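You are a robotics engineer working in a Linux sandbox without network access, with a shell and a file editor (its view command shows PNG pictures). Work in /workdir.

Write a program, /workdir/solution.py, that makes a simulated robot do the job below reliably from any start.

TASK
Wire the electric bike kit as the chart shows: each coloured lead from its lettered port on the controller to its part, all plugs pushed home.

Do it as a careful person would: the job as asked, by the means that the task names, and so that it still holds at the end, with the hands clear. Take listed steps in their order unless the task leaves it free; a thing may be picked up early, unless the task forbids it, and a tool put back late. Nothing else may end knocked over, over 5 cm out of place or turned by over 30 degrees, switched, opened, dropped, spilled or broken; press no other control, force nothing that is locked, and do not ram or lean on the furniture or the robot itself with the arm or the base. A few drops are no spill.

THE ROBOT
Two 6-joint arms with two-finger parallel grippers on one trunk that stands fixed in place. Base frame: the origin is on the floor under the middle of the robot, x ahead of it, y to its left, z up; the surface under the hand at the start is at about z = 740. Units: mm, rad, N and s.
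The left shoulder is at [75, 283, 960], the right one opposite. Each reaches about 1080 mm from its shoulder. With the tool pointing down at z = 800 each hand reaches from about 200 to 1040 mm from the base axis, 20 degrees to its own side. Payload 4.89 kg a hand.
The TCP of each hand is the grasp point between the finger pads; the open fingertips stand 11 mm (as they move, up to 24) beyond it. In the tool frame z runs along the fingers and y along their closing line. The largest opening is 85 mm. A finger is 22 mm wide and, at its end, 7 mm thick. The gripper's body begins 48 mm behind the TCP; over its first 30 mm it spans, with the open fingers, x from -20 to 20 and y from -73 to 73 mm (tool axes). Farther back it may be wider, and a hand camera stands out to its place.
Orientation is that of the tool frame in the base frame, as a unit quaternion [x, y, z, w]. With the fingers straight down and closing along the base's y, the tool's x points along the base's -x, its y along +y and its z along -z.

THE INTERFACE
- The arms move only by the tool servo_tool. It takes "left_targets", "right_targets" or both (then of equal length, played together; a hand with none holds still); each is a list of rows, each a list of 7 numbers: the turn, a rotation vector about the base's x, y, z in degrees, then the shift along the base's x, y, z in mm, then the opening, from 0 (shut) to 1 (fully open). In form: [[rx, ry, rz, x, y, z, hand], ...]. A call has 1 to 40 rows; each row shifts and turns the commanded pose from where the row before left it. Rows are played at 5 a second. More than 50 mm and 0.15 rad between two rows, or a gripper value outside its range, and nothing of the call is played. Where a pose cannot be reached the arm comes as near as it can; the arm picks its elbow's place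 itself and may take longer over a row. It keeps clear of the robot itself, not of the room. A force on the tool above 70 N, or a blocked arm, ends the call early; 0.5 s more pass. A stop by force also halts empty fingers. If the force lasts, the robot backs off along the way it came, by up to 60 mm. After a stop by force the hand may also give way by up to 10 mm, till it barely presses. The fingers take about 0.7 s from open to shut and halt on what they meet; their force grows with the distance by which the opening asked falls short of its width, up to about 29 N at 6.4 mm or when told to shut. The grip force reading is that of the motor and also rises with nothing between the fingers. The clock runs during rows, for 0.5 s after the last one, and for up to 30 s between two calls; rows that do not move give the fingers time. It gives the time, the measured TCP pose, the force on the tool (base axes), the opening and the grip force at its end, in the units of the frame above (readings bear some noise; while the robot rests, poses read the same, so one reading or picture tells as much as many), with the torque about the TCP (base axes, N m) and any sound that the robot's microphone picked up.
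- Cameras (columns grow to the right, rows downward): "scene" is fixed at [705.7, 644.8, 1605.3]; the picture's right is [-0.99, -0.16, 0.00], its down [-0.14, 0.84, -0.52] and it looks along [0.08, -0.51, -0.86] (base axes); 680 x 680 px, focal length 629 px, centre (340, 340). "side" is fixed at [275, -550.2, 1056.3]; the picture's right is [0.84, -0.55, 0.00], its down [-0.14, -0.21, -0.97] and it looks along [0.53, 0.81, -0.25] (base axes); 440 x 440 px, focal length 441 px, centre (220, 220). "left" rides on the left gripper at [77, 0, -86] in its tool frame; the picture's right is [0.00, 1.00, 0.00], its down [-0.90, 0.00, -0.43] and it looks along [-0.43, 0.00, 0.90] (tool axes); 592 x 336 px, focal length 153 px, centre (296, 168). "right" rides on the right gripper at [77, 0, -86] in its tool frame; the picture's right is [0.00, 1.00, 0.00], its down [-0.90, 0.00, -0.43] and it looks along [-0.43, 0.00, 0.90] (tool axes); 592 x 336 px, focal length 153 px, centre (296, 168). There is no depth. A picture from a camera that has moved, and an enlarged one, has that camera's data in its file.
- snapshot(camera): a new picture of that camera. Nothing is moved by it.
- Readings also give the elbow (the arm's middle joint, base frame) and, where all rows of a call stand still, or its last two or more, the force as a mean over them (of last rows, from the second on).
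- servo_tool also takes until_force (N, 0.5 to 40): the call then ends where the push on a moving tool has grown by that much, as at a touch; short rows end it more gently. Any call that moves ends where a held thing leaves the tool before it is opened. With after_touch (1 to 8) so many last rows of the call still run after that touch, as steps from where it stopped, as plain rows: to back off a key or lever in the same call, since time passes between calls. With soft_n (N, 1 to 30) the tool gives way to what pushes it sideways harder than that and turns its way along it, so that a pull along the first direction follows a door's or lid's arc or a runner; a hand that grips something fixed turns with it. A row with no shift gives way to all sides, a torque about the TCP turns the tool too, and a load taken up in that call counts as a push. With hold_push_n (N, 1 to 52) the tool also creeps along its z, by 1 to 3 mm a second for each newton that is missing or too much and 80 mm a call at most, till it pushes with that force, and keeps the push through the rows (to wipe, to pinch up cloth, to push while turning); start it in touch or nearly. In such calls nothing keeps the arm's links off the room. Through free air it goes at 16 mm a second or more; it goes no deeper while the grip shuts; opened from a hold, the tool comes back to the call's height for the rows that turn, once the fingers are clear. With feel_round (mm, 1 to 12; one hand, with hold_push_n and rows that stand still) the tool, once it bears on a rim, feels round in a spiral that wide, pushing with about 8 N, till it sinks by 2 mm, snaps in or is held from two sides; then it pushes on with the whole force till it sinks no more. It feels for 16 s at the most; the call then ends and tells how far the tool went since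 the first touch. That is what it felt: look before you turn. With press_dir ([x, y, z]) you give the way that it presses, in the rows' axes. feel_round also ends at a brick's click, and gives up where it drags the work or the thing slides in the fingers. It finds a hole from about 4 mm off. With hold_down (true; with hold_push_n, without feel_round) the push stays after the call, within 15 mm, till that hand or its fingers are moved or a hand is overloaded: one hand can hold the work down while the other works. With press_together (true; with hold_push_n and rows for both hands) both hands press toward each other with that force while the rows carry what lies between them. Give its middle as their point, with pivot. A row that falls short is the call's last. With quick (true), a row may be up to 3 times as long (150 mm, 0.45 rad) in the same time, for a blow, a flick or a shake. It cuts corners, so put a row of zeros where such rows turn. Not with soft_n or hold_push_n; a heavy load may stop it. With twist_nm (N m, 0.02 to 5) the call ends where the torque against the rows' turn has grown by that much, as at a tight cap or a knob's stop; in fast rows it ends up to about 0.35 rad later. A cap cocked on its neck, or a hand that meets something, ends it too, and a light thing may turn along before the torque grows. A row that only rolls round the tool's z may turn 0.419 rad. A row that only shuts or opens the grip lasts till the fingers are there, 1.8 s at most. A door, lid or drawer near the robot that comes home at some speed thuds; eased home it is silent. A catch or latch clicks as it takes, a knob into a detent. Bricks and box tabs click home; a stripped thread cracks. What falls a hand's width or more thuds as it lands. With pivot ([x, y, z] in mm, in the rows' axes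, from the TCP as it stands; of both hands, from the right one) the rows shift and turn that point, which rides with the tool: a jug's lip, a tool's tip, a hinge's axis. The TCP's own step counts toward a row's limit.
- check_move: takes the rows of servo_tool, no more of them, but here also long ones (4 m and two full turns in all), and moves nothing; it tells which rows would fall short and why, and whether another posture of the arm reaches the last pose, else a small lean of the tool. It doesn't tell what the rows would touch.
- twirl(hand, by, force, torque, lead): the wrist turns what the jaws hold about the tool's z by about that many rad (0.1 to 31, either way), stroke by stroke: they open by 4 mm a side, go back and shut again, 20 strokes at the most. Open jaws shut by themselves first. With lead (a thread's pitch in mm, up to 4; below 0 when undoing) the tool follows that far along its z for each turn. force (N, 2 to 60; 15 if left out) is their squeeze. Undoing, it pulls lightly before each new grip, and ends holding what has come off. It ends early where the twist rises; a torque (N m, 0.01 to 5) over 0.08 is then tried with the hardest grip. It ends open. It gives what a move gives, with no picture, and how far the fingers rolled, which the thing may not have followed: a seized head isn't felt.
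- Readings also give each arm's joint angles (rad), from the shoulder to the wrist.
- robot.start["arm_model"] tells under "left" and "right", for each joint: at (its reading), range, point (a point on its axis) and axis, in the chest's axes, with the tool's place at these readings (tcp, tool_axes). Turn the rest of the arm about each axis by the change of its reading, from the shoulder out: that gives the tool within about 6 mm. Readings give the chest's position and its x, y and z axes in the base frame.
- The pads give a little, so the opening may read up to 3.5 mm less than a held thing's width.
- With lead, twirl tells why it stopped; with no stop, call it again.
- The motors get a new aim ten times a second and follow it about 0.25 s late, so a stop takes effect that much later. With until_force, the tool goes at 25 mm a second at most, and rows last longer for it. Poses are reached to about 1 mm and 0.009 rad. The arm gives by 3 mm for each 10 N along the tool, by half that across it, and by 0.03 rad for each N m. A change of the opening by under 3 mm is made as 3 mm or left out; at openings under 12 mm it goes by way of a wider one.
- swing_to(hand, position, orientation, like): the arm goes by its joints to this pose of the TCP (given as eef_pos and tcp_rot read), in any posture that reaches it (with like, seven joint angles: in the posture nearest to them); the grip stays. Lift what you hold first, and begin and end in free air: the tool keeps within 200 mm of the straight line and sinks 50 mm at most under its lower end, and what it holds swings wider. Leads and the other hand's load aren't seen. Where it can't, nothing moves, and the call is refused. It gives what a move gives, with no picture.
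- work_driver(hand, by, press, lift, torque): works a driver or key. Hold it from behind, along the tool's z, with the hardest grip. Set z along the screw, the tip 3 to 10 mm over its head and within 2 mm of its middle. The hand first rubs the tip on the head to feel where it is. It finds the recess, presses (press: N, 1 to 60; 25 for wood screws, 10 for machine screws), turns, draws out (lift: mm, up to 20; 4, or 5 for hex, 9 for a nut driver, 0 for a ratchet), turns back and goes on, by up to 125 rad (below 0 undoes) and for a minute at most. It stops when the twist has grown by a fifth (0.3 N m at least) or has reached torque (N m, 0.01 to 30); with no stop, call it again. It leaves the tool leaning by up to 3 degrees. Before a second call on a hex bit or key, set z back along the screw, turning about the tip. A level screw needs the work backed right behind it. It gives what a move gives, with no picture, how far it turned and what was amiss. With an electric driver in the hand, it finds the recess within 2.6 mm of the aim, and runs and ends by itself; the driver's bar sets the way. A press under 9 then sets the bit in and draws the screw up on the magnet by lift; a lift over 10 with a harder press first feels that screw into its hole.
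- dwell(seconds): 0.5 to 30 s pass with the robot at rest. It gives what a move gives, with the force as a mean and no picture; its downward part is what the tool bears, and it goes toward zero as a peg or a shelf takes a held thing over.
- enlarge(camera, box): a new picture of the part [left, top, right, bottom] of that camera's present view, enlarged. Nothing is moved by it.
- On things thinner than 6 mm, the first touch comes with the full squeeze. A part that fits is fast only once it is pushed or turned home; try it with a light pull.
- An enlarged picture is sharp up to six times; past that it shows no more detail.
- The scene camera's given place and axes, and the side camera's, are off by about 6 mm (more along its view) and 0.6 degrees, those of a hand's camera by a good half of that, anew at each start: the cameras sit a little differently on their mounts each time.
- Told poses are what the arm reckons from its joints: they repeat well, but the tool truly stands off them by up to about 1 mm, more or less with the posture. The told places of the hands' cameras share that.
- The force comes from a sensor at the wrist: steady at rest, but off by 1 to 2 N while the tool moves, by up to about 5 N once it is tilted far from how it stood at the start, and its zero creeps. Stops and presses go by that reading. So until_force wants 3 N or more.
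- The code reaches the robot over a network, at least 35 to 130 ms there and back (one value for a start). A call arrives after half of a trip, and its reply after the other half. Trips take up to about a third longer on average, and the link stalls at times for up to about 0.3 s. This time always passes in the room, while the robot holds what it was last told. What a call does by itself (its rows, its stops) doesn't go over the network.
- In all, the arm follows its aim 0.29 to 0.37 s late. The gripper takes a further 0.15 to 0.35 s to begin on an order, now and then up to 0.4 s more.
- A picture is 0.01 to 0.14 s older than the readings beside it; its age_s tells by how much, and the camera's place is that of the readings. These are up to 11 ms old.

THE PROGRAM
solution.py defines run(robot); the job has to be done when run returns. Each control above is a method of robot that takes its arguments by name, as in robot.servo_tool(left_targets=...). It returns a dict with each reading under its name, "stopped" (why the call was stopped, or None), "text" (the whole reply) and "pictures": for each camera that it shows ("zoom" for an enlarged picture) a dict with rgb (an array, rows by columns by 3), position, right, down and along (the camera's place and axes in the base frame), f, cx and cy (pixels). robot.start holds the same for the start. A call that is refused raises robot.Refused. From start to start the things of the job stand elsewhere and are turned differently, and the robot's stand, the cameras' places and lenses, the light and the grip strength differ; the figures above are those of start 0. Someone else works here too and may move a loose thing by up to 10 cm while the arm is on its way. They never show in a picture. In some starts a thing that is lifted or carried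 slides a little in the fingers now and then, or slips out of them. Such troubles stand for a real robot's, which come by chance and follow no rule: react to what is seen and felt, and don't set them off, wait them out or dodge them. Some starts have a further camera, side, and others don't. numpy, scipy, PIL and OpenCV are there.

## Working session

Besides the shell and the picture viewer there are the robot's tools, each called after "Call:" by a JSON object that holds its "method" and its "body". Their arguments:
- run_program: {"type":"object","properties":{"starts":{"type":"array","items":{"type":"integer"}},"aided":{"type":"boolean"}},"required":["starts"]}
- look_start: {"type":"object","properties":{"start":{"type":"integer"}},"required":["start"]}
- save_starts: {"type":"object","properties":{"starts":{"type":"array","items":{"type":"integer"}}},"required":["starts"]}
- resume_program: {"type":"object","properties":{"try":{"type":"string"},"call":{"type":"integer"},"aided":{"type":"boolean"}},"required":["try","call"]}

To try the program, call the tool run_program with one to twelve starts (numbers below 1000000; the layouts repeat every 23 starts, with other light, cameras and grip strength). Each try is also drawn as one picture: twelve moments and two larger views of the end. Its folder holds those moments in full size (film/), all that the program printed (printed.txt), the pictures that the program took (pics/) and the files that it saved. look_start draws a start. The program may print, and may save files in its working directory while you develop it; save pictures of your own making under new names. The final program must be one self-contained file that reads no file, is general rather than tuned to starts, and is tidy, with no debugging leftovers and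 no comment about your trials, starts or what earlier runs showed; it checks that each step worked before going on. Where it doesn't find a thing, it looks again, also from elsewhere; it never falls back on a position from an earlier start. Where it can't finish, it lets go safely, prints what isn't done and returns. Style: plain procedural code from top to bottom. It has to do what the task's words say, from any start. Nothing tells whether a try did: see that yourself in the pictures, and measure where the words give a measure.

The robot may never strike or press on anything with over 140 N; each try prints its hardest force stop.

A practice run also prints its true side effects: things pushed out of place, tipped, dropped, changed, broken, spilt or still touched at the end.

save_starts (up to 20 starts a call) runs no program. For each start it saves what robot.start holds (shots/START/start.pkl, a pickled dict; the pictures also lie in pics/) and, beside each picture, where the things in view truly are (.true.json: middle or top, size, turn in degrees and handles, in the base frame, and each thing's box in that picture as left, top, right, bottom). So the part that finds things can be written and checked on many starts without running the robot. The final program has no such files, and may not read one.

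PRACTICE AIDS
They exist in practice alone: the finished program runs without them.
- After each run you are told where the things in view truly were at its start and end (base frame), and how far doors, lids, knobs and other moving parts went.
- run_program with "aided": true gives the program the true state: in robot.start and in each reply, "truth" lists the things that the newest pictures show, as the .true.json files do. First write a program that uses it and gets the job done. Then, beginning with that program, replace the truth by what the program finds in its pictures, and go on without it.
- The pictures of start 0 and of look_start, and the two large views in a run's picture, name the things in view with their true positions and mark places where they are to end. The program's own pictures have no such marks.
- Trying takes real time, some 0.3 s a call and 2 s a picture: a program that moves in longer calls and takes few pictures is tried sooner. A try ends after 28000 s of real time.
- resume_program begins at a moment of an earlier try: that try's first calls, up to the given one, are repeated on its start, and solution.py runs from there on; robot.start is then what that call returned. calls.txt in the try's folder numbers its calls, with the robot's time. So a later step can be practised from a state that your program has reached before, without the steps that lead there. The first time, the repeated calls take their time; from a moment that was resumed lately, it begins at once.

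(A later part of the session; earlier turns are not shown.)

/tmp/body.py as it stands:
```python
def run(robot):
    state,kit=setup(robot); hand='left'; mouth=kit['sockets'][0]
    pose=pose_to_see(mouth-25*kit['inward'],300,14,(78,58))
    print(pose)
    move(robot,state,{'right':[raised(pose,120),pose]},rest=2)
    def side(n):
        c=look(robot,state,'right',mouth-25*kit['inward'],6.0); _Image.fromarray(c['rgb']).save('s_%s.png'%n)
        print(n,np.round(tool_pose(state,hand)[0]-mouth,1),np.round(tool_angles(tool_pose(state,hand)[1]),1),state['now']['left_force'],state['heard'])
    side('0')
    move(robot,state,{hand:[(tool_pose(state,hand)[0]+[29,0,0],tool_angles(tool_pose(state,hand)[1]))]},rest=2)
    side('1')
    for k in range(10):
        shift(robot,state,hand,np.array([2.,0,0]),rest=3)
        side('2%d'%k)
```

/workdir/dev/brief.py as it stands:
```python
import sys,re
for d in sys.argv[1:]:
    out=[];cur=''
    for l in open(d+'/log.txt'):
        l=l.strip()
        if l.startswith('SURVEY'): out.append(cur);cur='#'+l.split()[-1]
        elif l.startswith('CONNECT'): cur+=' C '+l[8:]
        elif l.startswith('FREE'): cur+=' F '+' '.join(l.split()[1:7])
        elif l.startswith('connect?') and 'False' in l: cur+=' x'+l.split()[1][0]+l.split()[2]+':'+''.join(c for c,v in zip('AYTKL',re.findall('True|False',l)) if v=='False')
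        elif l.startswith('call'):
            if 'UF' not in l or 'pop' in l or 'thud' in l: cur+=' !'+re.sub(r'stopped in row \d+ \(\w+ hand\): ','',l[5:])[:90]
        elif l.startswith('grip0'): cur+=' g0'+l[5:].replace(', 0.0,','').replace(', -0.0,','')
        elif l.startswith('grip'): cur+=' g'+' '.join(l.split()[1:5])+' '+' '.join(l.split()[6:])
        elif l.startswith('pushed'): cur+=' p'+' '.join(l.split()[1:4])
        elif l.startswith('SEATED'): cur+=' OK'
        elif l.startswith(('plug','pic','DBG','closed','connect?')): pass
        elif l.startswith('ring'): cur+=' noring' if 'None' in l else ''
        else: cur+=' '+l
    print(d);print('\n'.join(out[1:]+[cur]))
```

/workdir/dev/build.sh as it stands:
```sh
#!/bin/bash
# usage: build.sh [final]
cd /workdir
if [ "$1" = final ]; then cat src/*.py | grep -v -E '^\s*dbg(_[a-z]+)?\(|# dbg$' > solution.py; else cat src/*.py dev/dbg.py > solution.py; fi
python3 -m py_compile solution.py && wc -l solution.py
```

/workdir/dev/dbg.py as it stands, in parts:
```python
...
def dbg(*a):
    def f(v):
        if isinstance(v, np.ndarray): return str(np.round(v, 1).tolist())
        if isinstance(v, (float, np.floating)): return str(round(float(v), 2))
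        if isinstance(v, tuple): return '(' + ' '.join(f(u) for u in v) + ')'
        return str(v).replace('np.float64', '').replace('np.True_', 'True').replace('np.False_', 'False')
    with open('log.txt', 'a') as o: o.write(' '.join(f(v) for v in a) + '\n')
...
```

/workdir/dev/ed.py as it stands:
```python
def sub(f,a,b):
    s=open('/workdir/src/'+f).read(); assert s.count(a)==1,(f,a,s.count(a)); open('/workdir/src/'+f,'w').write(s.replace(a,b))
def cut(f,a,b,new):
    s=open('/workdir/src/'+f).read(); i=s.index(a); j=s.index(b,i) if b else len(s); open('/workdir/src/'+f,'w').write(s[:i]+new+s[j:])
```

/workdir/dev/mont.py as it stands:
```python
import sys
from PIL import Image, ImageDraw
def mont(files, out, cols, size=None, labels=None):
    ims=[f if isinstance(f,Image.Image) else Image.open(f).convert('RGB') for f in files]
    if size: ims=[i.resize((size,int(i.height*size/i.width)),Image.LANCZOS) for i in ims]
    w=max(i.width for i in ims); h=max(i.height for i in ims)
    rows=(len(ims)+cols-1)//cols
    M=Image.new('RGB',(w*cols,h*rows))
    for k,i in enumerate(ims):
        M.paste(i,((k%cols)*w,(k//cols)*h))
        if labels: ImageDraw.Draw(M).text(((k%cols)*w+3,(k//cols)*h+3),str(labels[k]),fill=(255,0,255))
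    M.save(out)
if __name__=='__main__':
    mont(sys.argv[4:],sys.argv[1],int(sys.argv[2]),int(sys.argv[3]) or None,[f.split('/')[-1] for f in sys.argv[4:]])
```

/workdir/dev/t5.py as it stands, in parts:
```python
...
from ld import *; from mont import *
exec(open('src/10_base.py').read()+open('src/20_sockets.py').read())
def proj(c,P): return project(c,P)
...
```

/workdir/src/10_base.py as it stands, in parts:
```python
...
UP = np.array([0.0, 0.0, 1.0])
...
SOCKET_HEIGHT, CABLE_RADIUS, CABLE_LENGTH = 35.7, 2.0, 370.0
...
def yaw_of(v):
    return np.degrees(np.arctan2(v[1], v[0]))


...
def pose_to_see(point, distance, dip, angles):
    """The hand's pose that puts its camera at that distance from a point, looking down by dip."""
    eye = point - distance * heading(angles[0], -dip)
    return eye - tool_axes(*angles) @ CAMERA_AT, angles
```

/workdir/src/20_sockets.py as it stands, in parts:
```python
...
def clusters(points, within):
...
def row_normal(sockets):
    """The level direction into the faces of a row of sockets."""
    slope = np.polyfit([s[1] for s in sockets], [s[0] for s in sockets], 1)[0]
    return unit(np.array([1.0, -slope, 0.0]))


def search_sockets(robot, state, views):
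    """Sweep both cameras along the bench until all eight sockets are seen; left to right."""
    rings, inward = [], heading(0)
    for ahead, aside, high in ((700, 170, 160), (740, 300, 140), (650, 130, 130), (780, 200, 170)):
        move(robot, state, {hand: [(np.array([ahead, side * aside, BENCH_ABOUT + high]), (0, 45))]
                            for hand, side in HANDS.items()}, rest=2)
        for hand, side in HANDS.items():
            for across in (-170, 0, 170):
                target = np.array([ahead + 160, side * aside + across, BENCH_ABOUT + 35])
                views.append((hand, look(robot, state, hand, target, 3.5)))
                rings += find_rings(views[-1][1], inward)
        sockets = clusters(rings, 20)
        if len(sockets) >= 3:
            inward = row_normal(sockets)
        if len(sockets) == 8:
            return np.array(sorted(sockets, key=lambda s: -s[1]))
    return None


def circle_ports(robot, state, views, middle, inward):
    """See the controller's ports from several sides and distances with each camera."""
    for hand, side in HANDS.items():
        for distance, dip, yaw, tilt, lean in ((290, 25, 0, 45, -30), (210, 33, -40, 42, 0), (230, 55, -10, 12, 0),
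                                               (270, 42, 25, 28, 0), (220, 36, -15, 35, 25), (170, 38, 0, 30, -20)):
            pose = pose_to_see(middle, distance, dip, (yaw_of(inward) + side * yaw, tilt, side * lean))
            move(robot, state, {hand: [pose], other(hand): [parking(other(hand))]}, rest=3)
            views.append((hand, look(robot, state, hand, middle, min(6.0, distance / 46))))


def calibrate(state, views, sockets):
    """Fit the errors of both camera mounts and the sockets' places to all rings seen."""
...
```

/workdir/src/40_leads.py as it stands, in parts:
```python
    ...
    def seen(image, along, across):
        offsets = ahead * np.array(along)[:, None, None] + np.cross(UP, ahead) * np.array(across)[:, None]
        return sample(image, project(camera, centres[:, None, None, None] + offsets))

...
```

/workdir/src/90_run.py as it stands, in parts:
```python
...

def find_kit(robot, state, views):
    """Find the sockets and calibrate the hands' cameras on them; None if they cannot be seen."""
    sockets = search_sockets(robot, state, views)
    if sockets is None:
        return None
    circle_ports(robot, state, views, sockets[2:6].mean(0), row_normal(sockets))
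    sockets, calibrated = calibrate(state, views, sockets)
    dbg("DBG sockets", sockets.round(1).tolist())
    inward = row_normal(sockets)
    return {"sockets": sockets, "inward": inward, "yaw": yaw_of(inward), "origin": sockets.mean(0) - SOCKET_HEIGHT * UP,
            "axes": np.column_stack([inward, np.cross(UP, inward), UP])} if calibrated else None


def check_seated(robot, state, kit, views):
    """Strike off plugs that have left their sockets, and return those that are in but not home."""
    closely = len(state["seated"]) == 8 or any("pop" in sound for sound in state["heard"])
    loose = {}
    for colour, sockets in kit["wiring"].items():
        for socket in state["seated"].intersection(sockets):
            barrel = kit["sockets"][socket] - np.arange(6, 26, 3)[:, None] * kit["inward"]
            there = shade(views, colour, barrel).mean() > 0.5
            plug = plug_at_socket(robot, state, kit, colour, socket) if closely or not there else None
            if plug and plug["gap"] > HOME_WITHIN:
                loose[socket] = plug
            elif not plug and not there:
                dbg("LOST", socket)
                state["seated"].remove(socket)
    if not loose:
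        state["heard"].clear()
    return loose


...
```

```bash
cd /workdir; cat dev/ed.py dev/exp.py; cat > /tmp/e1.py <<'EOF'
exec(open('dev/ed.py').read())
sub('src/20_sockets.py', '''        sockets = clusters(rings, 20)
''', '''        level = np.median([ring[2] for ring in rings] or [0])
        sockets = [socket for socket in clusters(rings, 20) if abs(socket[2] - level) < 14]
''')
sub('src/20_sockets.py', '''def circle_ports(robot, state, views, middle, inward):''', '''def circle_ports(robot, state, views, middle, inward, nearer):''')
sub('src/20_sockets.py', '''            pose = pose_to_see(middle, distance, dip, (yaw_of(inward) + side * yaw, tilt, side * lean))
''', '''            pose = pose_to_see(middle, max(distance - nearer, 170), dip, (yaw_of(inward) + side * yaw, tilt, side * lean))
''')
cut('src/90_run.py', 'def find_kit', 'def check_seated', '''def find_kit(robot, state, views):
    """Find the sockets and calibrate the hands' cameras on them; None if they cannot be seen."""
    sockets = search_sockets(robot, state, views)
    if sockets is None:
        return None
    for nearer in (0, 40):
        circle_ports(robot, state, views, sockets[2:6].mean(0), row_normal(sockets), nearer)
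        sockets, calibrated = calibrate(state, views, sockets)
        dbg("DBG sockets", sockets.round(1).tolist())
        if calibrated:
            inward = row_normal(sockets)
            return {"sockets": sockets, "origin": sockets.mean(0) - SOCKET_HEIGHT * UP, "inward": inward,
                    "yaw": yaw_of(inward), "axes": np.column_stack([inward, np.cross(UP, inward), UP])}
    return None


''')
EOF
python3 /tmp/e1.py; sed -n 1,25p src/90_run.py; dev/build.sh
```

```text
def sub(f,a,b):
    s=open('/workdir/src/'+f).read(); assert s.count(a)==1,(f,a,s.count(a)); open('/workdir/src/'+f,'w').write(s.replace(a,b))
def cut(f,a,b,new):
    s=open('/workdir/src/'+f).read(); i=s.index(a); j=s.index(b,i) if b else len(s); open('/workdir/src/'+f,'w').write(s[:i]+new+s[j:])
import sys,re,glob
# usage: exp.py rundir body.py  -> solution.py with kit/state from that run
d,body=sys.argv[1:3]
L=open(d+'/log.txt').read().split('\n')
x=re.search(r'\[.*?\]',[l for l in L if l.startswith('DBG calib')][-1]).group(0)
so=[l for l in L if l.startswith('DBG sockets')][-1][12:]
s=''.join(open(f).read() for f in sorted(glob.glob('/workdir/src/*.py')))+open('/workdir/dev/dbg.py').read()
s+=f'''
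def setup(robot):
    x=np.array({x}); sockets=np.array({so}); inward=row_normal(sockets)
    state = {{"now": robot.start, "heard": [], "opening": {{h:(0. if robot.start[h+"_opening"]<15 else robot.start[h+"_opening"]) for h in HANDS}},
             "mount": {{"left":x[:6],"right":x[7:13]}}, "seated": set(), "tried": []}}
    kit={{"sockets": sockets, "inward": inward, "yaw": yaw_of(inward), "origin": sockets.mean(0) - SOCKET_HEIGHT * UP,
            "axes": np.column_stack([inward, np.cross(UP, inward), UP])}}
    return state,kit
'''+open(body).read()
open('/workdir/solution.py','w').write(s)


# ---------------------------------------------------------------- the job

def find_kit(robot, state, views):
    """Find the sockets and calibrate the hands' cameras on them; None if they cannot be seen."""
    sockets = search_sockets(robot, state, views)
    if sockets is None:
        return None
    circle_ports(robot, state, views, sockets[2:6].mean(0), row_normal(sockets))
    sockets, calibrated = calibrate(state, views, sockets)
    dbg("DBG sockets", sockets.round(1).tolist())
    inward = row_normal(sockets)
    return {"sockets": sockets, "inward": inward, "yaw": yaw_of(inward), "origin": sockets.mean(0) - SOCKET_HEIGHT * UP,
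            "axes": np.column_stack([inward, np.cross(UP, inward), UP])} if calibrated else None


def check_seated(robot, state, kit, views):
    """Strike off plugs that have left their sockets, and return those that are in but not home."""
    closely = len(state["seated"]) == 8 or any("pop" in sound for sound in state["heard"])
    loose = {}
    for colour, sockets in kit["wiring"].items():
        for socket in state["seated"].intersection(sockets):
            barrel = kit["sockets"][socket] - np.arange(6, 26, 3)[:, None] * kit["inward"]
            there = shade(views, colour, barrel).mean() > 0.5
1210 solution.pyTraceback (most recent call last):
  File "/tmp/e1.py", line 2, in <module>
    sub('src/20_sockets.py', '''        sockets = clusters(rings, 20)
    ~~~^^^^^^^^^^^^^^^^^^^^^^^^^^^^^^^^^^^^^^^^^^^^^^^^^^^^^^^^^^^^^^
    ''', '''        level = np.median([ring[2] for ring in rings] or [0])
    ^^^^^^^^^^^^^^^^^^^^^^^^^^^^^^^^^^^^^^^^^^^^^^^^^^^^^^^^^^^^^^^^^^^^^
            sockets = [socket for socket in clusters(rings, 20) if abs(socket[2] - level) < 14]
            ^^^^^^^^^^^^^^^^^^^^^^^^^^^^^^^^^^^^^^^^^^^^^^^^^^^^^^^^^^^^^^^^^^^^^^^^^^^^^^^^^^^
    ''')
    ^^^^
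  File "<string>", line 2, in sub
FileNotFoundError: [Errno 2] No such file or directory: '/workdir/src/src/20_sockets.py'
```

```bash
cd /workdir; sed -i "s#'src/#'#" /tmp/e1.py; python3 /tmp/e1.py; sed -n 1,22p src/90_run.py; dev/build.sh
```

```text
# ---------------------------------------------------------------- the job

def find_kit(robot, state, views):
    """Find the sockets and calibrate the hands' cameras on them; None if they cannot be seen."""
    sockets = search_sockets(robot, state, views)
    if sockets is None:
        return None
    for nearer in (0, 40):
        circle_ports(robot, state, views, sockets[2:6].mean(0), row_normal(sockets), nearer)
        sockets, calibrated = calibrate(state, views, sockets)
        dbg("DBG sockets", sockets.round(1).tolist())
        if calibrated:
            inward = row_normal(sockets)
            return {"sockets": sockets, "origin": sockets.mean(0) - SOCKET_HEIGHT * UP, "inward": inward,
                    "yaw": yaw_of(inward), "axes": np.column_stack([inward, np.cross(UP, inward), UP])}
    return None


def check_seated(robot, state, kit, views):
    """Strike off plugs that have left their sockets, and return those that are in but not home."""
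1214 solution.py
```

Call:
{"method": "run_program", "body": {"starts": [118,120,122,124,128,130,132,133,134,135,137,1000]}}

```text
start 118: the program ran to its end; ended at 1059 s after 564 calls; force stops 0; side effects: none; picture: runs/018_start118/film.png
truly, at the start (base frame, mm): green lead middle [787.0, 198.0, 742.0]; green plug middle [786.0, 407.0, 746.0], turned 0.0 degrees; green plug middle [787.0, -12.0, 746.0], turned 0.0 degrees; yellow lead middle [687.0, -7.0, 742.0]; yellow plug middle [695.0, 202.0, 746.0], turned -2.0 degrees; yellow plug middle [679.0, -217.0, 746.0], turned -2.0 degrees; red lead middle [859.0, 183.0, 742.0]; red plug middle [866.0, 392.0, 746.0], turned -5.0 degrees; red plug middle [821.0, -19.0, 746.0], turned -23.0 degrees; blue lead middle [844.0, 15.0, 748.0]; blue plug middle [860.0, 223.0, 750.0], turned 172.0 degrees; blue plug middle [830.0, -194.0, 746.0], turned 176.0 degrees
truly, at the end (base frame, mm): green lead middle [790.0, 173.0, 757.0]; green plug middle [883.0, 263.0, 776.0], turned -90.0 degrees; green plug middle [883.0, 158.0, 776.0], turned 92.0 degrees; yellow lead middle [784.0, 15.0, 755.0]; yellow plug middle [883.0, 123.0, 776.0], turned -90.0 degrees; yellow plug middle [883.0, -50.0, 776.0], turned 89.0 degrees; red lead middle [797.0, 228.0, 760.0]; red plug middle [883.0, 360.0, 776.0], turned 90.0 degrees; red plug middle [883.0, 87.0, 776.0], turned -90.0 degrees; blue lead middle [824.0, -5.0, 762.0]; blue plug middle [883.0, 51.0, 776.0], turned 89.0 degrees; blue plug middle [883.0, -155.0, 776.0], turned 90.0 degrees
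Done: all eight plugs are home.

start 120: the program ran to its end; ended at 806 s after 397 calls; force stops 0; side effects: none; picture: runs/018_start120/film.png
truly, at the start (base frame, mm): green lead middle [724.0, 111.0, 742.0]; green plug middle [707.0, 320.0, 746.0], turned 5.0 degrees; green plug middle [741.0, -99.0, 746.0], turned 5.0 degrees; yellow lead middle [756.0, -126.0, 744.0]; yellow plug middle [819.0, 72.0, 746.0], turned -13.0 degrees; yellow plug middle [707.0, -327.0, 746.0], turned -2.0 degrees; red lead middle [777.0, 97.0, 744.0]; red plug middle [770.0, 305.0, 746.0], turned 1.0 degrees; red plug middle [838.0, -98.0, 746.0], turned 33.0 degrees; blue lead middle [780.0, -44.0, 742.0]; blue plug middle [802.0, 164.0, 746.0], turned -6.0 degrees; blue plug middle [757.0, -252.0, 746.0], turned -12.0 degrees
truly, at the end (base frame, mm): green lead middle [723.0, 110.0, 758.0]; green plug middle [833.0, 163.0, 776.0], turned -90.0 degrees; green plug middle [833.0, 59.0, 776.0], turned 90.0 degrees; yellow lead middle [728.0, -63.0, 757.0]; yellow plug middle [833.0, 23.0, 776.0], turned -90.0 degrees; yellow plug middle [833.0, -150.0, 776.0], turned 90.0 degrees; red lead middle [746.0, 117.0, 756.0]; red plug middle [832.0, 259.0, 775.0], turned -88.0 degrees; red plug middle [833.0, -13.0, 776.0], turned 90.0 degrees; blue lead middle [731.0, -149.0, 756.0]; blue plug middle [833.0, -49.0, 776.0], turned -90.0 degrees; blue plug middle [833.0, -255.0, 776.0], turned 90.0 degrees
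Done: all eight plugs are home.

start 122: the program ran to its end; ended at 780 s after 373 calls; force stops 0; side effects: none; picture: runs/018_start122/film.png
truly, at the start (base frame, mm): green lead middle [767.0, 210.0, 744.0]; green plug middle [738.0, 418.0, 746.0], turned 9.0 degrees; green plug middle [801.0, 4.0, 746.0], turned 6.0 degrees; yellow lead middle [630.0, 69.0, 742.0]; yellow plug middle [629.0, 279.0, 746.0], turned 0.0 degrees; yellow plug middle [630.0, -141.0, 746.0], turned 0.0 degrees; red lead middle [825.0, -47.0, 742.0]; red plug middle [806.0, 162.0, 746.0], turned 6.0 degrees; red plug middle [845.0, -256.0, 746.0], turned 5.0 degrees; blue lead middle [769.0, 90.0, 742.0]; blue plug middle [808.0, 295.0, 746.0], turned -6.0 degrees; blue plug middle [742.0, -116.0, 746.0], turned 2.0 degrees
truly, at the end (base frame, mm): green lead middle [723.0, 213.0, 756.0]; green plug middle [833.0, 263.0, 776.0], turned -90.0 degrees; green plug middle [833.0, 159.0, 776.0], turned 90.0 degrees; yellow lead middle [727.0, 38.0, 757.0]; yellow plug middle [833.0, 123.0, 776.0], turned -90.0 degrees; yellow plug middle [833.0, -50.0, 776.0], turned 90.0 degrees; red lead middle [747.0, 221.0, 756.0]; red plug middle [833.0, 360.0, 776.0], turned -90.0 degrees; red plug middle [833.0, 87.0, 776.0], turned 90.0 degrees; blue lead middle [731.0, -50.0, 757.0]; blue plug middle [833.0, 51.0, 776.0], turned -90.0 degrees; blue plug middle [833.0, -155.0, 776.0], turned 90.0 degrees
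Done: all eight plugs are home.

start 124: the program ran to its end; ended at 894 s after 523 calls; force stops 0; side effects: none; picture: runs/018_start124/film.png
truly, at the start (base frame, mm): green lead middle [876.0, -130.0, 742.0]; green plug middle [876.0, 80.0, 746.0], turned 0.0 degrees; green plug middle [875.0, -340.0, 746.0], turned 0.0 degrees; yellow lead middle [681.0, -33.0, 742.0]; yellow plug middle [666.0, 176.0, 746.0], turned 4.0 degrees; yellow plug middle [695.0, -242.0, 746.0], turned 4.0 degrees; red lead middle [831.0, -37.0, 742.0]; red plug middle [836.0, 172.0, 746.0], turned -1.0 degrees; red plug middle [826.0, -247.0, 746.0], turned -1.0 degrees; blue lead middle [745.0, -74.0, 742.0]; blue plug middle [757.0, 135.0, 746.0], turned -3.0 degrees; blue plug middle [732.0, -283.0, 746.0], turned -3.0 degrees
truly, at the end (base frame, mm): green lead middle [777.0, 26.0, 757.0]; green plug middle [883.0, 63.0, 776.0], turned -90.0 degrees; green plug middle [883.0, -41.0, 776.0], turned 90.0 degrees; yellow lead middle [777.0, -162.0, 759.0]; yellow plug middle [883.0, -77.0, 776.0], turned -90.0 degrees; yellow plug middle [883.0, -250.0, 776.0], turned 90.0 degrees; red lead middle [796.0, 19.0, 761.0]; red plug middle [883.0, 160.0, 776.0], turned -90.0 degrees; red plug middle [883.0, -113.0, 776.0], turned 90.0 degrees; blue lead middle [781.0, -250.0, 757.0]; blue plug middle [883.0, -149.0, 776.0], turned -90.0 degrees; blue plug middle [883.0, -355.0, 776.0], turned 90.0 degrees; orange tyre lever middle [708.0, 810.0, 753.0], turned -90.0 degrees
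Done: all eight plugs are home.

start 128: the program ran to its end; ended at 1060 s after 482 calls; force stops 0; side effects: none; picture: runs/018_start128/film.png
truly, at the start (base frame, mm): green lead middle [792.0, 61.0, 742.0]; green plug middle [793.0, 270.0, 746.0], turned 3.0 degrees; green plug middle [752.0, -143.0, 746.0], turned -22.0 degrees; yellow lead middle [643.0, 10.0, 742.0]; yellow plug middle [645.0, 220.0, 746.0], turned -1.0 degrees; yellow plug middle [641.0, -200.0, 746.0], turned -1.0 degrees; red lead middle [815.0, -109.0, 742.0]; red plug middle [820.0, 100.0, 746.0], turned -2.0 degrees; red plug middle [804.0, -319.0, 746.0], turned -2.0 degrees; blue lead middle [694.0, 34.0, 742.0]; blue plug middle [708.0, 243.0, 746.0], turned -4.0 degrees; blue plug middle [680.0, -175.0, 746.0], turned -4.0 degrees
truly, at the end (base frame, mm): green lead middle [723.0, 60.0, 757.0]; green plug middle [833.0, 113.0, 776.0], turned -90.0 degrees; green plug middle [833.0, 9.0, 776.0], turned 90.0 degrees; yellow lead middle [729.0, -121.0, 761.0]; yellow plug middle [833.0, -27.0, 776.0], turned 90.0 degrees; yellow plug middle [833.0, -200.0, 776.0], turned -90.0 degrees; red lead middle [746.0, 72.0, 756.0]; red plug middle [833.0, 210.0, 776.0], turned -90.0 degrees; red plug middle [833.0, -63.0, 776.0], turned 90.0 degrees; blue lead middle [732.0, -197.0, 759.0]; blue plug middle [833.0, -99.0, 776.0], turned 91.0 degrees; blue plug middle [833.0, -305.0, 776.0], turned -90.0 degrees
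Done: all eight plugs are home.

start 130: the program ran to its end; ended at 1025 s after 595 calls; force stops 0; side effects: none; picture: runs/018_start130/film.png
truly, at the start (base frame, mm): green lead middle [833.0, 19.0, 744.0]; green plug middle [863.0, 226.0, 746.0], turned -8.0 degrees; green plug middle [786.0, -185.0, 746.0], turned -19.0 degrees; yellow lead middle [687.0, -32.0, 742.0]; yellow plug middle [711.0, 173.0, 746.0], turned 4.0 degrees; yellow plug middle [669.0, -238.0, 746.0], turned 7.0 degrees; red lead middle [809.0, -145.0, 742.0]; red plug middle [804.0, 62.0, 746.0], turned -6.0 degrees; red plug middle [820.0, -353.0, 746.0], turned -3.0 degrees; blue lead middle [700.0, -156.0, 743.0]; blue plug middle [671.0, 51.0, 746.0], turned 2.0 degrees; blue plug middle [738.0, -362.0, 746.0], turned 8.0 degrees
truly, at the end (base frame, mm): green lead middle [772.0, 11.0, 757.0]; green plug middle [883.0, 63.0, 775.0], turned -90.0 degrees; green plug middle [883.0, -41.0, 776.0], turned 90.0 degrees; yellow lead middle [777.0, -161.0, 757.0]; yellow plug middle [883.0, -77.0, 776.0], turned -90.0 degrees; yellow plug middle [883.0, -250.0, 776.0], turned 90.0 degrees; red lead middle [799.0, 22.0, 759.0]; red plug middle [883.0, 160.0, 776.0], turned 91.0 degrees; red plug middle [883.0, -113.0, 776.0], turned 90.0 degrees; blue lead middle [781.0, -248.0, 757.0]; blue plug middle [883.0, -149.0, 776.0], turned -90.0 degrees; blue plug middle [883.0, -355.0, 776.0], turned 89.0 degrees; orange tyre lever middle [708.0, 810.0, 753.0], turned -90.0 degrees
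Done: all eight plugs are home.

start 132: the program ran to its end; ended at 806 s after 383 calls; force stops 0; side effects: none; picture: runs/018_start132/film.png
truly, at the start (base frame, mm): green lead middle [824.0, 107.0, 742.0]; green plug middle [831.0, 317.0, 746.0], turned -2.0 degrees; green plug middle [817.0, -102.0, 746.0], turned -2.0 degrees; yellow lead middle [695.0, -65.0, 743.0]; yellow plug middle [665.0, 141.0, 746.0], turned 5.0 degrees; yellow plug middle [719.0, -273.0, 746.0], turned 6.0 degrees; red lead middle [798.0, -59.0, 742.0]; red plug middle [799.0, 151.0, 746.0], turned 0.0 degrees; red plug middle [796.0, -268.0, 746.0], turned 0.0 degrees; blue lead middle [685.0, 111.0, 744.0]; blue plug middle [664.0, 319.0, 746.0], turned 4.0 degrees; blue plug middle [702.0, -99.0, 747.0], turned 6.0 degrees
truly, at the end (base frame, mm): green lead middle [731.0, 95.0, 765.0]; green plug middle [833.0, 59.0, 776.0], turned 90.0 degrees; green plug middle [833.0, 163.0, 776.0], turned -90.0 degrees; yellow lead middle [727.0, -62.0, 758.0]; yellow plug middle [833.0, 23.0, 776.0], turned -89.0 degrees; yellow plug middle [833.0, -150.0, 776.0], turned 90.0 degrees; red lead middle [748.0, 122.0, 757.0]; red plug middle [833.0, 260.0, 776.0], turned -89.0 degrees; red plug middle [833.0, -13.0, 776.0], turned 90.0 degrees; blue lead middle [733.0, -148.0, 757.0]; blue plug middle [833.0, -49.0, 776.0], turned -89.0 degrees; blue plug middle [833.0, -255.0, 776.0], turned 91.0 degrees
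Done: all eight plugs are home.

start 133: the program ran to its end; ended at 818 s after 410 calls; force stops 0; side effects: none; picture: runs/018_start133/film.png
truly, at the start (base frame, mm): green lead middle [767.0, 265.0, 743.0]; green plug middle [816.0, 469.0, 746.0], turned -14.0 degrees; green plug middle [718.0, 62.0, 747.0], turned -10.0 degrees; yellow lead middle [726.0, 47.0, 742.0]; yellow plug middle [714.0, 256.0, 746.0], turned 2.0 degrees; yellow plug middle [738.0, -162.0, 746.0], turned 3.0 degrees; red lead middle [788.0, 135.0, 742.0]; red plug middle [814.0, 343.0, 746.0], turned -7.0 degrees; red plug middle [761.0, -73.0, 746.0], turned -7.0 degrees; blue lead middle [754.0, 229.0, 745.0]; blue plug middle [752.0, 439.0, 746.0], turned -3.0 degrees; blue plug middle [759.0, 20.0, 746.0], turned 0.0 degrees
truly, at the end (base frame, mm): green lead middle [723.0, 214.0, 758.0]; green plug middle [833.0, 263.0, 776.0], turned -90.0 degrees; green plug middle [833.0, 159.0, 776.0], turned 90.0 degrees; yellow lead middle [728.0, 34.0, 756.0]; yellow plug middle [833.0, 123.0, 776.0], turned -90.0 degrees; yellow plug middle [833.0, -50.0, 776.0], turned 90.0 degrees; red lead middle [746.0, 220.0, 758.0]; red plug middle [833.0, 360.0, 776.0], turned -89.0 degrees; red plug middle [833.0, 87.0, 776.0], turned 89.0 degrees; blue lead middle [731.0, -52.0, 758.0]; blue plug middle [833.0, 51.0, 776.0], turned -90.0 degrees; blue plug middle [833.0, -155.0, 776.0], turned 91.0 degrees
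Done: all eight plugs are home.

start 134: the program ran to its end; ended at 765 s after 360 calls; force stops 0; side effects: none; picture: runs/018_start134/film.png
truly, at the start (base frame, mm): green lead middle [772.0, 102.0, 744.0]; green plug middle [758.0, 310.0, 746.0], turned 7.0 degrees; green plug middle [813.0, -103.0, 746.0], turned 16.0 degrees; yellow lead middle [644.0, -81.0, 742.0]; yellow plug middle [634.0, 128.0, 746.0], turned 3.0 degrees; yellow plug middle [654.0, -291.0, 746.0], turned 3.0 degrees; red lead middle [778.0, -93.0, 742.0]; red plug middle [810.0, 113.0, 746.0], turned -8.0 degrees; red plug middle [760.0, -302.0, 746.0], turned -4.0 degrees; blue lead middle [738.0, 21.0, 742.0]; blue plug middle [759.0, 229.0, 746.0], turned -9.0 degrees; blue plug middle [719.0, -187.0, 746.0], turned -6.0 degrees
truly, at the end (base frame, mm): green lead middle [723.0, 109.0, 757.0]; green plug middle [833.0, 163.0, 776.0], turned -90.0 degrees; green plug middle [833.0, 59.0, 776.0], turned 90.0 degrees; yellow lead middle [727.0, -62.0, 758.0]; yellow plug middle [833.0, 23.0, 776.0], turned -90.0 degrees; yellow plug middle [833.0, -150.0, 776.0], turned 89.0 degrees; red lead middle [746.0, 122.0, 756.0]; red plug middle [833.0, 260.0, 776.0], turned -90.0 degrees; red plug middle [833.0, -13.0, 776.0], turned 89.0 degrees; blue lead middle [731.0, -149.0, 756.0]; blue plug middle [833.0, -49.0, 776.0], turned -90.0 degrees; blue plug middle [833.0, -255.0, 776.0], turned 90.0 degrees
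Done: all eight plugs are home.

start 135: the program ran to its end; ended at 920 s after 518 calls; force stops 0; side effects: none; picture: runs/018_start135/film.png
truly, at the start (base frame, mm): green lead middle [793.0, -20.0, 742.0]; green plug middle [793.0, 189.0, 746.0], turned 0.0 degrees; green plug middle [794.0, -230.0, 746.0], turned 0.0 degrees; yellow lead middle [773.0, -146.0, 742.0]; yellow plug middle [765.0, 64.0, 746.0], turned 2.0 degrees; yellow plug middle [781.0, -355.0, 746.0], turned 2.0 degrees; red lead middle [842.0, -115.0, 742.0]; red plug middle [860.0, 94.0, 746.0], turned -5.0 degrees; red plug middle [823.0, -324.0, 746.0], turned -5.0 degrees; blue lead middle [708.0, -106.0, 742.0]; blue plug middle [688.0, 103.0, 746.0], turned 5.0 degrees; blue plug middle [727.0, -315.0, 746.0], turned 5.0 degrees
truly, at the end (base frame, mm): green lead middle [774.0, 16.0, 757.0]; green plug middle [883.0, 63.0, 776.0], turned -90.0 degrees; green plug middle [883.0, -41.0, 776.0], turned 90.0 degrees; yellow lead middle [778.0, -161.0, 757.0]; yellow plug middle [883.0, -77.0, 776.0], turned -90.0 degrees; yellow plug middle [883.0, -250.0, 776.0], turned 90.0 degrees; red lead middle [817.0, 1.0, 755.0]; red plug middle [883.0, 160.0, 776.0], turned -90.0 degrees; red plug middle [883.0, -113.0, 777.0], turned 90.0 degrees; blue lead middle [790.0, -227.0, 758.0]; blue plug middle [883.0, -148.0, 776.0], turned -91.0 degrees; blue plug middle [883.0, -355.0, 776.0], turned 89.0 degrees; orange tyre lever middle [708.0, 810.0, 753.0], turned -90.0 degrees
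Done: all eight plugs are home.

start 137: the program ran to its end; ended at 733 s after 344 calls; force stops 0; side effects: none; picture: runs/018_start137/film.png
truly, at the start (base frame, mm): green lead middle [700.0, 47.0, 742.0]; green plug middle [657.0, 252.0, 746.0], turned 12.0 degrees; green plug middle [744.0, -159.0, 746.0], turned 12.0 degrees; yellow lead middle [674.0, -157.0, 742.0]; yellow plug middle [661.0, 52.0, 746.0], turned 4.0 degrees; yellow plug middle [689.0, -367.0, 746.0], turned 4.0 degrees; red lead middle [783.0, -69.0, 747.0]; red plug middle [773.0, 139.0, 746.0], turned -5.0 degrees; red plug middle [824.0, -274.0, 746.0], turned 10.0 degrees; blue lead middle [804.0, -37.0, 749.0]; blue plug middle [825.0, 172.0, 746.0], turned -2.0 degrees; blue plug middle [766.0, -243.0, 746.0], turned -18.0 degrees
truly, at the end (base frame, mm): green lead middle [724.0, 114.0, 757.0]; green plug middle [833.0, 163.0, 776.0], turned -90.0 degrees; green plug middle [833.0, 59.0, 776.0], turned 90.0 degrees; yellow lead middle [727.0, -62.0, 758.0]; yellow plug middle [833.0, 23.0, 776.0], turned -90.0 degrees; yellow plug middle [833.0, -150.0, 776.0], turned 90.0 degrees; red lead middle [747.0, 120.0, 757.0]; red plug middle [833.0, 260.0, 776.0], turned -90.0 degrees; red plug middle [833.0, -13.0, 776.0], turned 90.0 degrees; blue lead middle [732.0, -148.0, 757.0]; blue plug middle [833.0, -49.0, 776.0], turned -91.0 degrees; blue plug middle [833.0, -255.0, 776.0], turned 90.0 degrees
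Done: all eight plugs are home.

start 1000: the program ran to its end; ended at 814 s after 398 calls; force stops 0; side effects: none; picture: runs/018_start1000/film.png
truly, at the start (base frame, mm): green lead middle [716.0, 104.0, 742.0]; green plug middle [692.0, 312.0, 746.0], turned 7.0 degrees; green plug middle [741.0, -105.0, 746.0], turned 7.0 degrees; yellow lead middle [707.0, -41.0, 742.0]; yellow plug middle [670.0, 166.0, 746.0], turned 10.0 degrees; yellow plug middle [745.0, -247.0, 746.0], turned 10.0 degrees; red lead middle [812.0, -90.0, 742.0]; red plug middle [798.0, 119.0, 746.0], turned -2.0 degrees; red plug middle [820.0, -299.0, 746.0], turned -2.0 degrees; blue lead middle [800.0, 4.0, 744.0]; blue plug middle [816.0, 210.0, 746.0], turned 8.0 degrees; blue plug middle [788.0, -201.0, 746.0], turned 11.0 degrees
truly, at the end (base frame, mm): green lead middle [722.0, 111.0, 757.0]; green plug middle [833.0, 163.0, 775.0], turned -91.0 degrees; green plug middle [833.0, 59.0, 776.0], turned 90.0 degrees; yellow lead middle [728.0, -63.0, 757.0]; yellow plug middle [833.0, 23.0, 776.0], turned -90.0 degrees; yellow plug middle [833.0, -150.0, 776.0], turned 90.0 degrees; red lead middle [746.0, 123.0, 757.0]; red plug middle [833.0, 260.0, 776.0], turned -90.0 degrees; red plug middle [833.0, -13.0, 776.0], turned 89.0 degrees; blue lead middle [731.0, -151.0, 759.0]; blue plug middle [833.0, -49.0, 776.0], turned -90.0 degrees; blue plug middle [833.0, -255.0, 776.0], turned 89.0 degrees
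Done: all eight plugs are home.
```

```bash
cd /workdir; b(){ python3 dev/brief.py runs/$1 | sed -E 's/ g0 .* (p\[)/ \1/; s/ x[a-z][0-9]:[A-Z]+//g' | cut -c1-220; }; for s in 118 128 130; do b 018_start$s; done
```

```text
runs/018_start118
#1 astray ['g195', 'y195', 'ru195', 'b110'] F left green 1 draw 0 1 relocate -0.36 width 12.8
#2 astray ['y195', 'ru110', 'b110'] F right yellow 6 draw 0 1 relocate -0.76 width 12.0
#3 astray ['ru110', 'b110'] nodraw blue 7 F right blue 7 rake 0 52 rake -0.54
#4 astray ['ru110', 'b110'] nodraw blue 7 F right blue 7 lift 0 1 relocate -0.46 width 12.0
#5 astray ['ru110', 'b110'] nodraw blue 7 F right blue 7 lift 0 1 relocate -0.46 width 12.0
#6 astray ['ru110', 'bu110'] nodraw red 0 nodraw blue 7 F left red 0 rake 41 93 rake -0.44
#7 astray ['ru110', 'bu110'] F left red 0 draw 0 1 relocate -0.36 width 12.8
#8 astray ['b110'] nodraw blue 7 F right blue 7 lift 0 1 relocate -0.46 width 12.0
#9 astray ['b110'] nodraw blue 7 F right blue 7 lift 0 1 relocate -0.36 width 12.0
#10 C left green 2 short -0.01 p[14.1, 0.0, 0.2] OK
#13 C left yellow 3 short -0.11 p[14.3, -0.3, 0.2] OK
#16 F left blue 5 rake 0 52 rake -0.34
#17 F left blue 5 lift 0 76 relocate 1.64 width 12.0
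#18 astray ['r110'] F left red 0 draw 0 1 relocate -0.36 width 12.0
#19 C left blue 5 short 0.29 p[16.8, -0.3, -0.2] OK
#22 C left red 4 short -0.31 p[17.9, -1.0, -0.4] OK
#25 C left green 1 short -0.01 p[14.4, 0.2, -0.4] OK
#28 C right yellow 6 short -0.31 p[15.4, 0.1, -0.3] OK
#31 C left red 0 short -0.21 p[14.3, 0.2, 0.3] OK
#34 C right blue 7 short -0.41 p[15.4, -0.3, 0.0] OK
#37 gap 1 0.47 1.0 gap 2 0.41 1.0 gap 3 0.52 1.0 gap 6 0.35 1.0 gap 0 0.47 1.0 gap 4 0.35 1.0 gap 5 0.11 1.0 gap 7 0.4 1.0
runs/018_start128
#1 astray ['g195', 'y110', 'r195', 'b110'] nodraw green 1 F right yellow 6 draw 0 1 relocate -0.66 width 12.8
#2 astray ['g195', 'r195', 'b195'] nodraw green 1 nodraw red 0 nodraw blue 7 F left green 1 rake 0 52 rake -0.74
#3 astray ['g195', 'r195', 'b195'] F left green 1 draw 0 1 relocate -0.86 width 12.8
#4 astray ['r110', 'b195'] nodraw red 0 nodraw blue 7 F left red 0 rake 40 92 rake -0.84
#5 astray ['r110', 'b195'] F left red 0 draw 0 1 relocate -0.76 width 12.0
#6 astray ['b195'] nodraw blue 7 F right blue 7 lift 70 71 relocate -0.46 width 5.7
#7 astray ['b195'] nodraw blue 7 F right blue 7 lift 81 82 relocate -0.46 width 2.7
#8 astray ['b195'] F right blue 7 draw 0 1 relocate -0.56 width 12.0
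#9 C right red 4 short -0.31 p[13.4, -0.2, -0.2] OK
#12 C left green 2 short -0.41 p[17.2, -1.0, -1.5] OK
#15 C right blue 5 short -0.41 p[14.8, -0.2, 0.2] OK
#18 F right yellow 3 lift 0 1 relocate -0.56 width 12.0
#19 F right yellow 3 lift 99 100 relocate -0.26 width 3.1
#20 astray ['y110'] F right yellow 6 draw 0 1 relocate -0.66 width 12.0
#21 C right yellow 3 short -0.51 p[15.4, 0.3, 0.3] OK
#24 C left green 1 short -0.71 p[15.9, 0.2, -0.2] OK
#27 C right yellow 6 short -0.61 p[14.8, 0.1, 0.4] OK
#30 C left red 0 short -0.61 p[13.8, -0.2, -0.3] OK
#33 C right blue 7 short -0.51 p[14.4, 0.4, 0.0] OK
#36 gap 1 0.37 1.0 gap 2 0.3 1.0 gap 3 0.08 1.0 gap 6 0.06 1.0 gap 0 0.51 1.0 gap 4 0.64 1.0 gap 5 0.44 1.0 gap 7 0.57 1.0
runs/018_start130
#1 astray ['g195', 'yu110', 'ru195', 'b110'] nodraw green 1 F right blue 7 draw 0 1 relocate -0.52 width 12.1
#2 astray ['g195', 'y195', 'ru195'] nodraw green 1 F right yellow 6 draw 0 1 relocate -0.32 width 12.9
#3 astray ['g195', 'ru195'] nodraw green 1 F left green 1 rake 0 52 rake -0.3
#4 astray ['g195', 'ru195'] F left green 1 draw 0 1 relocate -0.22 width 12.5
#5 astray ['r110'] nodraw red 0 F left red 0 lift 0 1 relocate 0.18 width 12.9
#6 astray ['r110'] nodraw red 0 F left red 0 lift 0 1 relocate -0.12 width 12.9
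#7 astray ['r110'] nodraw red 0 F left red 0 lift 0 1 relocate -0.12 width 12.9
#8 astray ['r110'] nodraw red 0 F left red 0 lift 0 1 relocate -0.12 width 12.9
#9 astray ['r110'] nodraw red 0 F left red 0 lift 0 1 relocate -0.12 width 12.9
#10 C right green 2 short -0.07 p[13.2, -0.4, 0.8] OK
#13 C right yellow 3 short -0.27 p[15.4, -0.2, 0.1] OK
#16 F right red 4 lift 51 51 relocate -0.22 width 3.1
#17 C right blue 5 short -0.17 p[14.3, -0.4, 1.1] OK
#20 F right red 4 lift 0 1 relocate -0.32 width 12.1
#21 F right red 4 lift 68 68 relocate 0.08 width 3.1
#22 C right red 4 short -0.27 p[15.2, 0.1, 0.0] OK
#25 C left green 1 short 0.03 p[13.5, -0.5, 1.0] OK
#28 C right yellow 6 short -0.07 p[15.4, -0.3, -0.1] OK
#31 C left red 0 short -0.17 p[14.3, -0.2, 1.3] OK
#34 C right blue 7 short -0.37 p[15.3, -0.4, 0.1] OK
#37 gap 1 0.68 1.0 gap 2 0.31 1.0 gap 3 0.29 1.0 gap 6 0.65 1.0 gap 0 0.68 1.0 gap 4 0.16 1.0 gap 5 0.15 1.0 gap 7 0.38 1.0
```

```bash
cd /workdir; b(){ python3 dev/brief.py runs/$1 | sed -E 's/ g0 .* (p\[)/ \1/; s/ x[a-z][0-9]:[A-Z]+//g' | cut -c1-220; }; for s in 120 124 133 135; do b 018_start$s; done; grep -n "check_move" runs/018_start130/calls.txt | cut -c1-150 | sed -n '1,24p'
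```

```text
runs/018_start120
#1 astray ['g195', 'yu195', 'r195', 'bu195'] F left green 1 draw 0 1 relocate -0.43 width 12.9
#2 astray ['yu195', 'r110', 'bu195'] F left red 0 draw 0 1 relocate -0.63 width 11.9
#3 astray ['yu195', 'bu195'] F right yellow 6 draw 0 1 relocate -1.03 width 11.9
#4 astray ['b110'] F right blue 7 draw 0 1 relocate -1.13 width 12.9
#5 C left red 4 short -0.19 p[14.2, 0.0, 0.6] OK
#8 C right blue 5 short -0.99 p[15.5, 0.0, -0.3] OK
#11 C left yellow 3 short -0.09 p[15.8, -0.7, -0.1] OK
#14 C left green 2 short -0.49 p[17.4, -0.5, -0.7] OK
#17 C left green 1 short -0.49 p[15.0, -0.1, 0.7] OK
#20 C right yellow 6 short -0.79 p[14.3, -0.1, 0.4] OK
#23 C left red 0 short -0.29 p[14.4, 0.1, -1.0] OK
#26 C right blue 7 short -0.89 p[15.0, -0.3, 0.1] OK
#29 gap 1 0.39 1.0 gap 2 0.48 1.0 gap 3 0.48 1.0 gap 6 0.64 1.0 gap 0 1.25 1.0 gap 4 0.14 1.0 gap 5 0.32 1.0 gap 7 0.31 1.0 F again [0] p[0.4, 0.1, 0.3] p[3.8, 0.4, 0.0]
#38 gap 1 0.43 1.0 gap 2 0.34 1.0 gap 3 0.29 1.0 gap 6 0.53 1.0 gap 0 1.14 1.0 gap 4 0.41 1.0 gap 5 0.33 1.0 gap 7 0.44 1.0 F again [0] p[0.3, 0.1, 0.3] p[0.8, 0.1, 0.3]
#47 gap 1 0.43 1.0 gap 2 0.21 1.0 gap 3 0.5 1.0 gap 6 0.61 1.0 gap 0 0.99 1.0 gap 4 0.3 1.0 gap 5 0.39 1.0 gap 7 0.27 1.0
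runs/018_start124
#1 astray ['g195', 'y110', 'r195', 'b110'] nodraw green 1 F right yellow 6 draw 0 1 relocate -0.74 width 13.0
#2 astray ['g195', 'r195', 'b195'] nodraw green 1 nodraw red 0 F right blue 7 draw 0 1 relocate -0.54 width 13.0
#3 astray ['g195', 'r195'] nodraw green 1 nodraw red 0 F left green 1 rake 70 132 rake -0.26
#4 astray ['g195', 'r195'] F left green 1 draw 48 49 relocate 0.26 width 3.2
#5 astray ['r110'] nodraw red 0 F left red 0 lift 40 41 relocate -0.04 width 3.2
#6 astray ['r110'] nodraw red 0 F left red 0 lift 0 1 relocate -0.24 width 11.9
#7 astray ['ru110'] nodraw red 0 F left red 0 lift 0 1 relocate -0.14 width 11.9
#8 astray ['r110'] nodraw red 0 F left red 0 lift 0 1 relocate -0.24 width 11.9
#9 astray ['r110'] nodraw red 0 F left red 0 lift 39 39 relocate 0.06 width 3.2
#10 C right red 4 short -0.4 p[13.8, 0.2, -0.4] OK
#13 C right yellow 3 short -0.7 p[17.2, -0.1, -0.5] OK
#16 C right green 2 short -0.3 p[14.9, 0.0, 0.5] OK
#19 C right blue 5 short -0.7 p[16.6, 0.4, -0.5] OK
#22 C left green 1 short -0.1 p[14.0, -0.1, 0.5] OK
#25 C right yellow 6 short -0.4 p[15.6, -0.1, -0.2] OK
#28 C left red 0 short -0.1 p[15.7, -0.2, 0.7] OK
#31 C right blue 7 short -0.6 p[15.2, -0.3, 0.2] OK
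#34 gap 1 0.56 1.0 gap 2 0.4 1.0 gap 3 0.39 1.0 gap 6 0.19 1.0 gap 0 0.39 1.0 gap 4 0.22 1.0 gap 5 0.06 1.0 gap 7 0.19 1.0
runs/018_start133
#1 astray ['gu195', 'yu195', 'r195', 'b195'] nodraw red 0 F right blue 7 draw 0 1 relocate 2.13 width 12.0
#2 astray ['g195', 'yu110', 'r195'] nodraw green 1 nodraw red 0 F left green 1 rake 39 91 rake -0.86
#3 astray ['gu195', 'yu110', 'r195'] nodraw red 0 F left red 0 rake 40 92 rake -0.86
#4 astray ['g195', 'yu110', 'ru195'] F left green 1 draw 0 1 relocate -0.67 width 12.0
#5 astray ['y110', 'r110'] F right yellow 6 draw 41 41 relocate 0.03 width 3.2
#6 astray ['r110'] F left red 0 draw 0 1 relocate -0.77 width 12.8
#7 C left yellow 3 short -0.53 p[13.8, 0.1, -0.2] OK
#10 C left red 4 short -0.83 p[16.5, -0.5, -0.1] OK
#13 C left blue 5 short -0.53 p[14.4, 0.1, -0.1] OK
#16 C left green 2 short -0.53 p[15.4, -0.2, 0.6] OK
#19 C left green 1 short -0.53 p[16.4, 0.4, -0.1] OK
#22 C right yellow 6 short -0.43 p[14.9, -0.5, 0.1] OK
#25 C left red 0 short -0.73 p[15.9, 0.4, 0.0] OK
#28 C right blue 7 short -0.33 p[12.1, 0.4, 0.0] OK
#31 gap 1 0.39 1.0 gap 2 0.34 1.0 gap 3 0.44 1.0 gap 6 0.16 1.0 gap 0 0.38 1.0 gap 4 0.04 1.0 gap 5 0.06 1.0 gap 7 1.23 1.0 F again [7] p[0.5, 0.1, 0.2] p[4.9, 0.6, 0.2]
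#40 gap 1 0.31 1.0 gap 2 0.4 1.0 gap 3 0.46 1.0 gap 6 0.42 1.0 gap 0 0.47 1.0 gap 4 0.24 1.0 gap 5 0.29 1.0 gap 7 0.57 1.0
runs/018_start135
#1 astray ['g195', 'y110', 'r195', 'b195'] F left green 1 draw 0 1 relocate -0.91 width 12.7
#2 astray ['y110', 'r110', 'b195'] F right yellow 6 draw 0 1 relocate 0.09 width 12.7
#3 astray ['r110', 'b195'] nodraw red 0 F right blue 7 draw 0 1 relocate -0.31 width 12.7
#4 astray ['r110'] nodraw red 0 F left red 0 rake 41 93 rake -0.9
#5 astray ['r110'] nodraw red 0 F left red 0 lift 0 1 relocate -0.81 width 11.9
#6 astray ['r110'] nodraw red 0 F left red 0 lift 0 1 relocate -0.61 width 12.7
#7 astray ['r110'] nodraw red 0 F left red 0 lift 0 1 relocate -0.91 width 12.7
#8 astray ['r110'] nodraw red 0 F left red 0 lift 0 1 relocate -0.91 width 12.7
#9 C right yellow 3 short 0.03 p[13.5, 0.1, 0.6] OK
#12 C right blue 5 short -0.07 p[16.4, 0.3, 0.1] OK
#15 C right green 2 short 0.03 p[16.3, -0.4, 0.6] OK
#18 F right red 4 lift 49 50 relocate 0.39 width 3.2
#19 C right red 4 short 0.03 p[16.3, 0.5, -0.3] OK
#22 C left green 1 short -0.77 p[15.1, -0.4, 0.1] OK
#25 C right yellow 6 short 0.13 p[14.6, 0.6, 0.0] OK
#28 C left red 0 short -0.67 p[15.0, 0.1, -0.2] OK
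#31 C right blue 7 short 0.03 p[13.9, -0.3, 0.5] OK
#34 gap 1 0.17 1.0 gap 2 0.18 1.0 gap 3 0.41 1.0 gap 6 0.27 1.0 gap 0 0.28 1.0 gap 4 0.2 1.0 gap 5 0.62 1.0 gap 7 0.59 1.0
45:45 61.5 s check_move
67:67 139.0 s check_move
89:89 214.9 s check_move
106:106 241.6 s check_move
127:127 316.2 s check_move
128:128 316.3 s check_move
129:129 316.4 s check_move
130:130 316.4 s check_move
131:131 316.5 s check_move
132:132 316.6 s check_move
133:133 316.6 s check_move
134:134 316.7 s check_move
135:135 316.7 s check_move
136:136 316.8 s check_move
137:137 316.9 s check_move
138:138 316.9 s check_move
139:139 317.0 s check_move
140:140 317.0 s check_move
141:141 317.1 s check_move
142:142 317.2 s check_move
143:143 317.3 s check_move
144:144 317.3 s check_move
145:145 317.4 s check_move
146:146 317.4 s check_move
```

```bash
cd /workdir; ls runs/018_start120 | grep -v jpg; grep -A14 "FREE again" runs/018_start120/log.txt | cut -c1-200 | head -50; grep -B22 -A3 "SEATED" runs/018_start120/log.txt | grep -A25 "CONNECT left red 0" | cut -c1-200; python3 dev/mont.py v/a.png 3 592 runs/018_start120/d034_seat.jpg runs/018_start120/d043_seat.jpg runs/018_start120/d052_seat.jpg runs/018_start133/d039_seat.jpg runs/018_start133/d048_seat.jpg runs/018_start133/d036_seat.jpg
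```

```text
calls.txt
film
film.png
log.txt
pics
printed.txt
solution.py
FREE again [0]
   call 759.6 stopped in row 6 (left hand): UF []
   pushed [0.4, 0.1, 0.3] 0.0 [0.4, 1.7, 0.0] 11.9
   call 762.0 stopped in row 10 (left hand): UF []
   pushed [3.8, 0.4, 0.0] 0.0 [0.0, 1.7, 0.0] 11.9
SURVEY pic 38
   pic 39
   gap 1 0.43 1.0
   pic 40
   gap 2 0.34 1.0
   pic 41
   gap 3 0.29 1.0
   pic 42
   gap 6 0.53 1.0
   pic 43
--
FREE again [0]
   call 787.8 stopped in row 6 (left hand): UF []
   pushed [0.3, 0.1, 0.3] 0.0 [-0.5, 2.7, 0.1] 11.9
   call 790.0 stopped in row 8 (left hand): UF []
   pushed [0.8, 0.1, 0.3] 0.0 [-2.4, 3.5, 0.3] 11.9
SURVEY pic 47
   pic 48
   gap 1 0.43 1.0
   pic 49
   gap 2 0.21 1.0
   pic 50
   gap 3 0.5 1.0
   pic 51
   gap 6 0.61 1.0
   pic 52
CONNECT left red 0
   plug far [713.9, 325.0, 746.3] 75.31 0.99
   pic 24
   plug near [715.4, 325.9, 746.8] 74.25 -0.68 1.0
   call 665.6 stopped in row 6 (left hand): UF []
   short -0.29
   grip0 [-0.5, 0.0, 23.5] 23.96
   closed 12.9
   pic 25
   grip [-0.2, -1.3, 23.4] 24.13 1.44 1.0 12.2
   ring ([1.0, 0.5, 0.0] 1.0)
   call 685.7 stopped in row 13 (left hand): UF []
   pushed [11.5, -0.1, -1.4] 15.0 [3.2, 0.1, -1.2] 12.2
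   call 688.4 stopped in row 11 (left hand): UF ['heard: snap']
   pushed [14.4, 0.1, -1.0] 15.0 [1.0, 0.4, -0.8] 11.9
   SEATED
SURVEY pic 26
 connect? blue 7 [True, True, True, True, True]
plugs [('blue', 7, [-130.0, -395.0, 5.0], -74, (0.97), 0)]
CONNECT right blue 7
   plug far [718.1, -391.3, 745.8] -73.86 0.97
   pic 27
   plug near [719.0, -395.2, 744.6] -73.69 -0.2 1.0
   call 712.2 stopped in row 7 (right hand): UF []
   short -0.89
   grip0 [-0.0, -0.0, 23.6] 23.91
```

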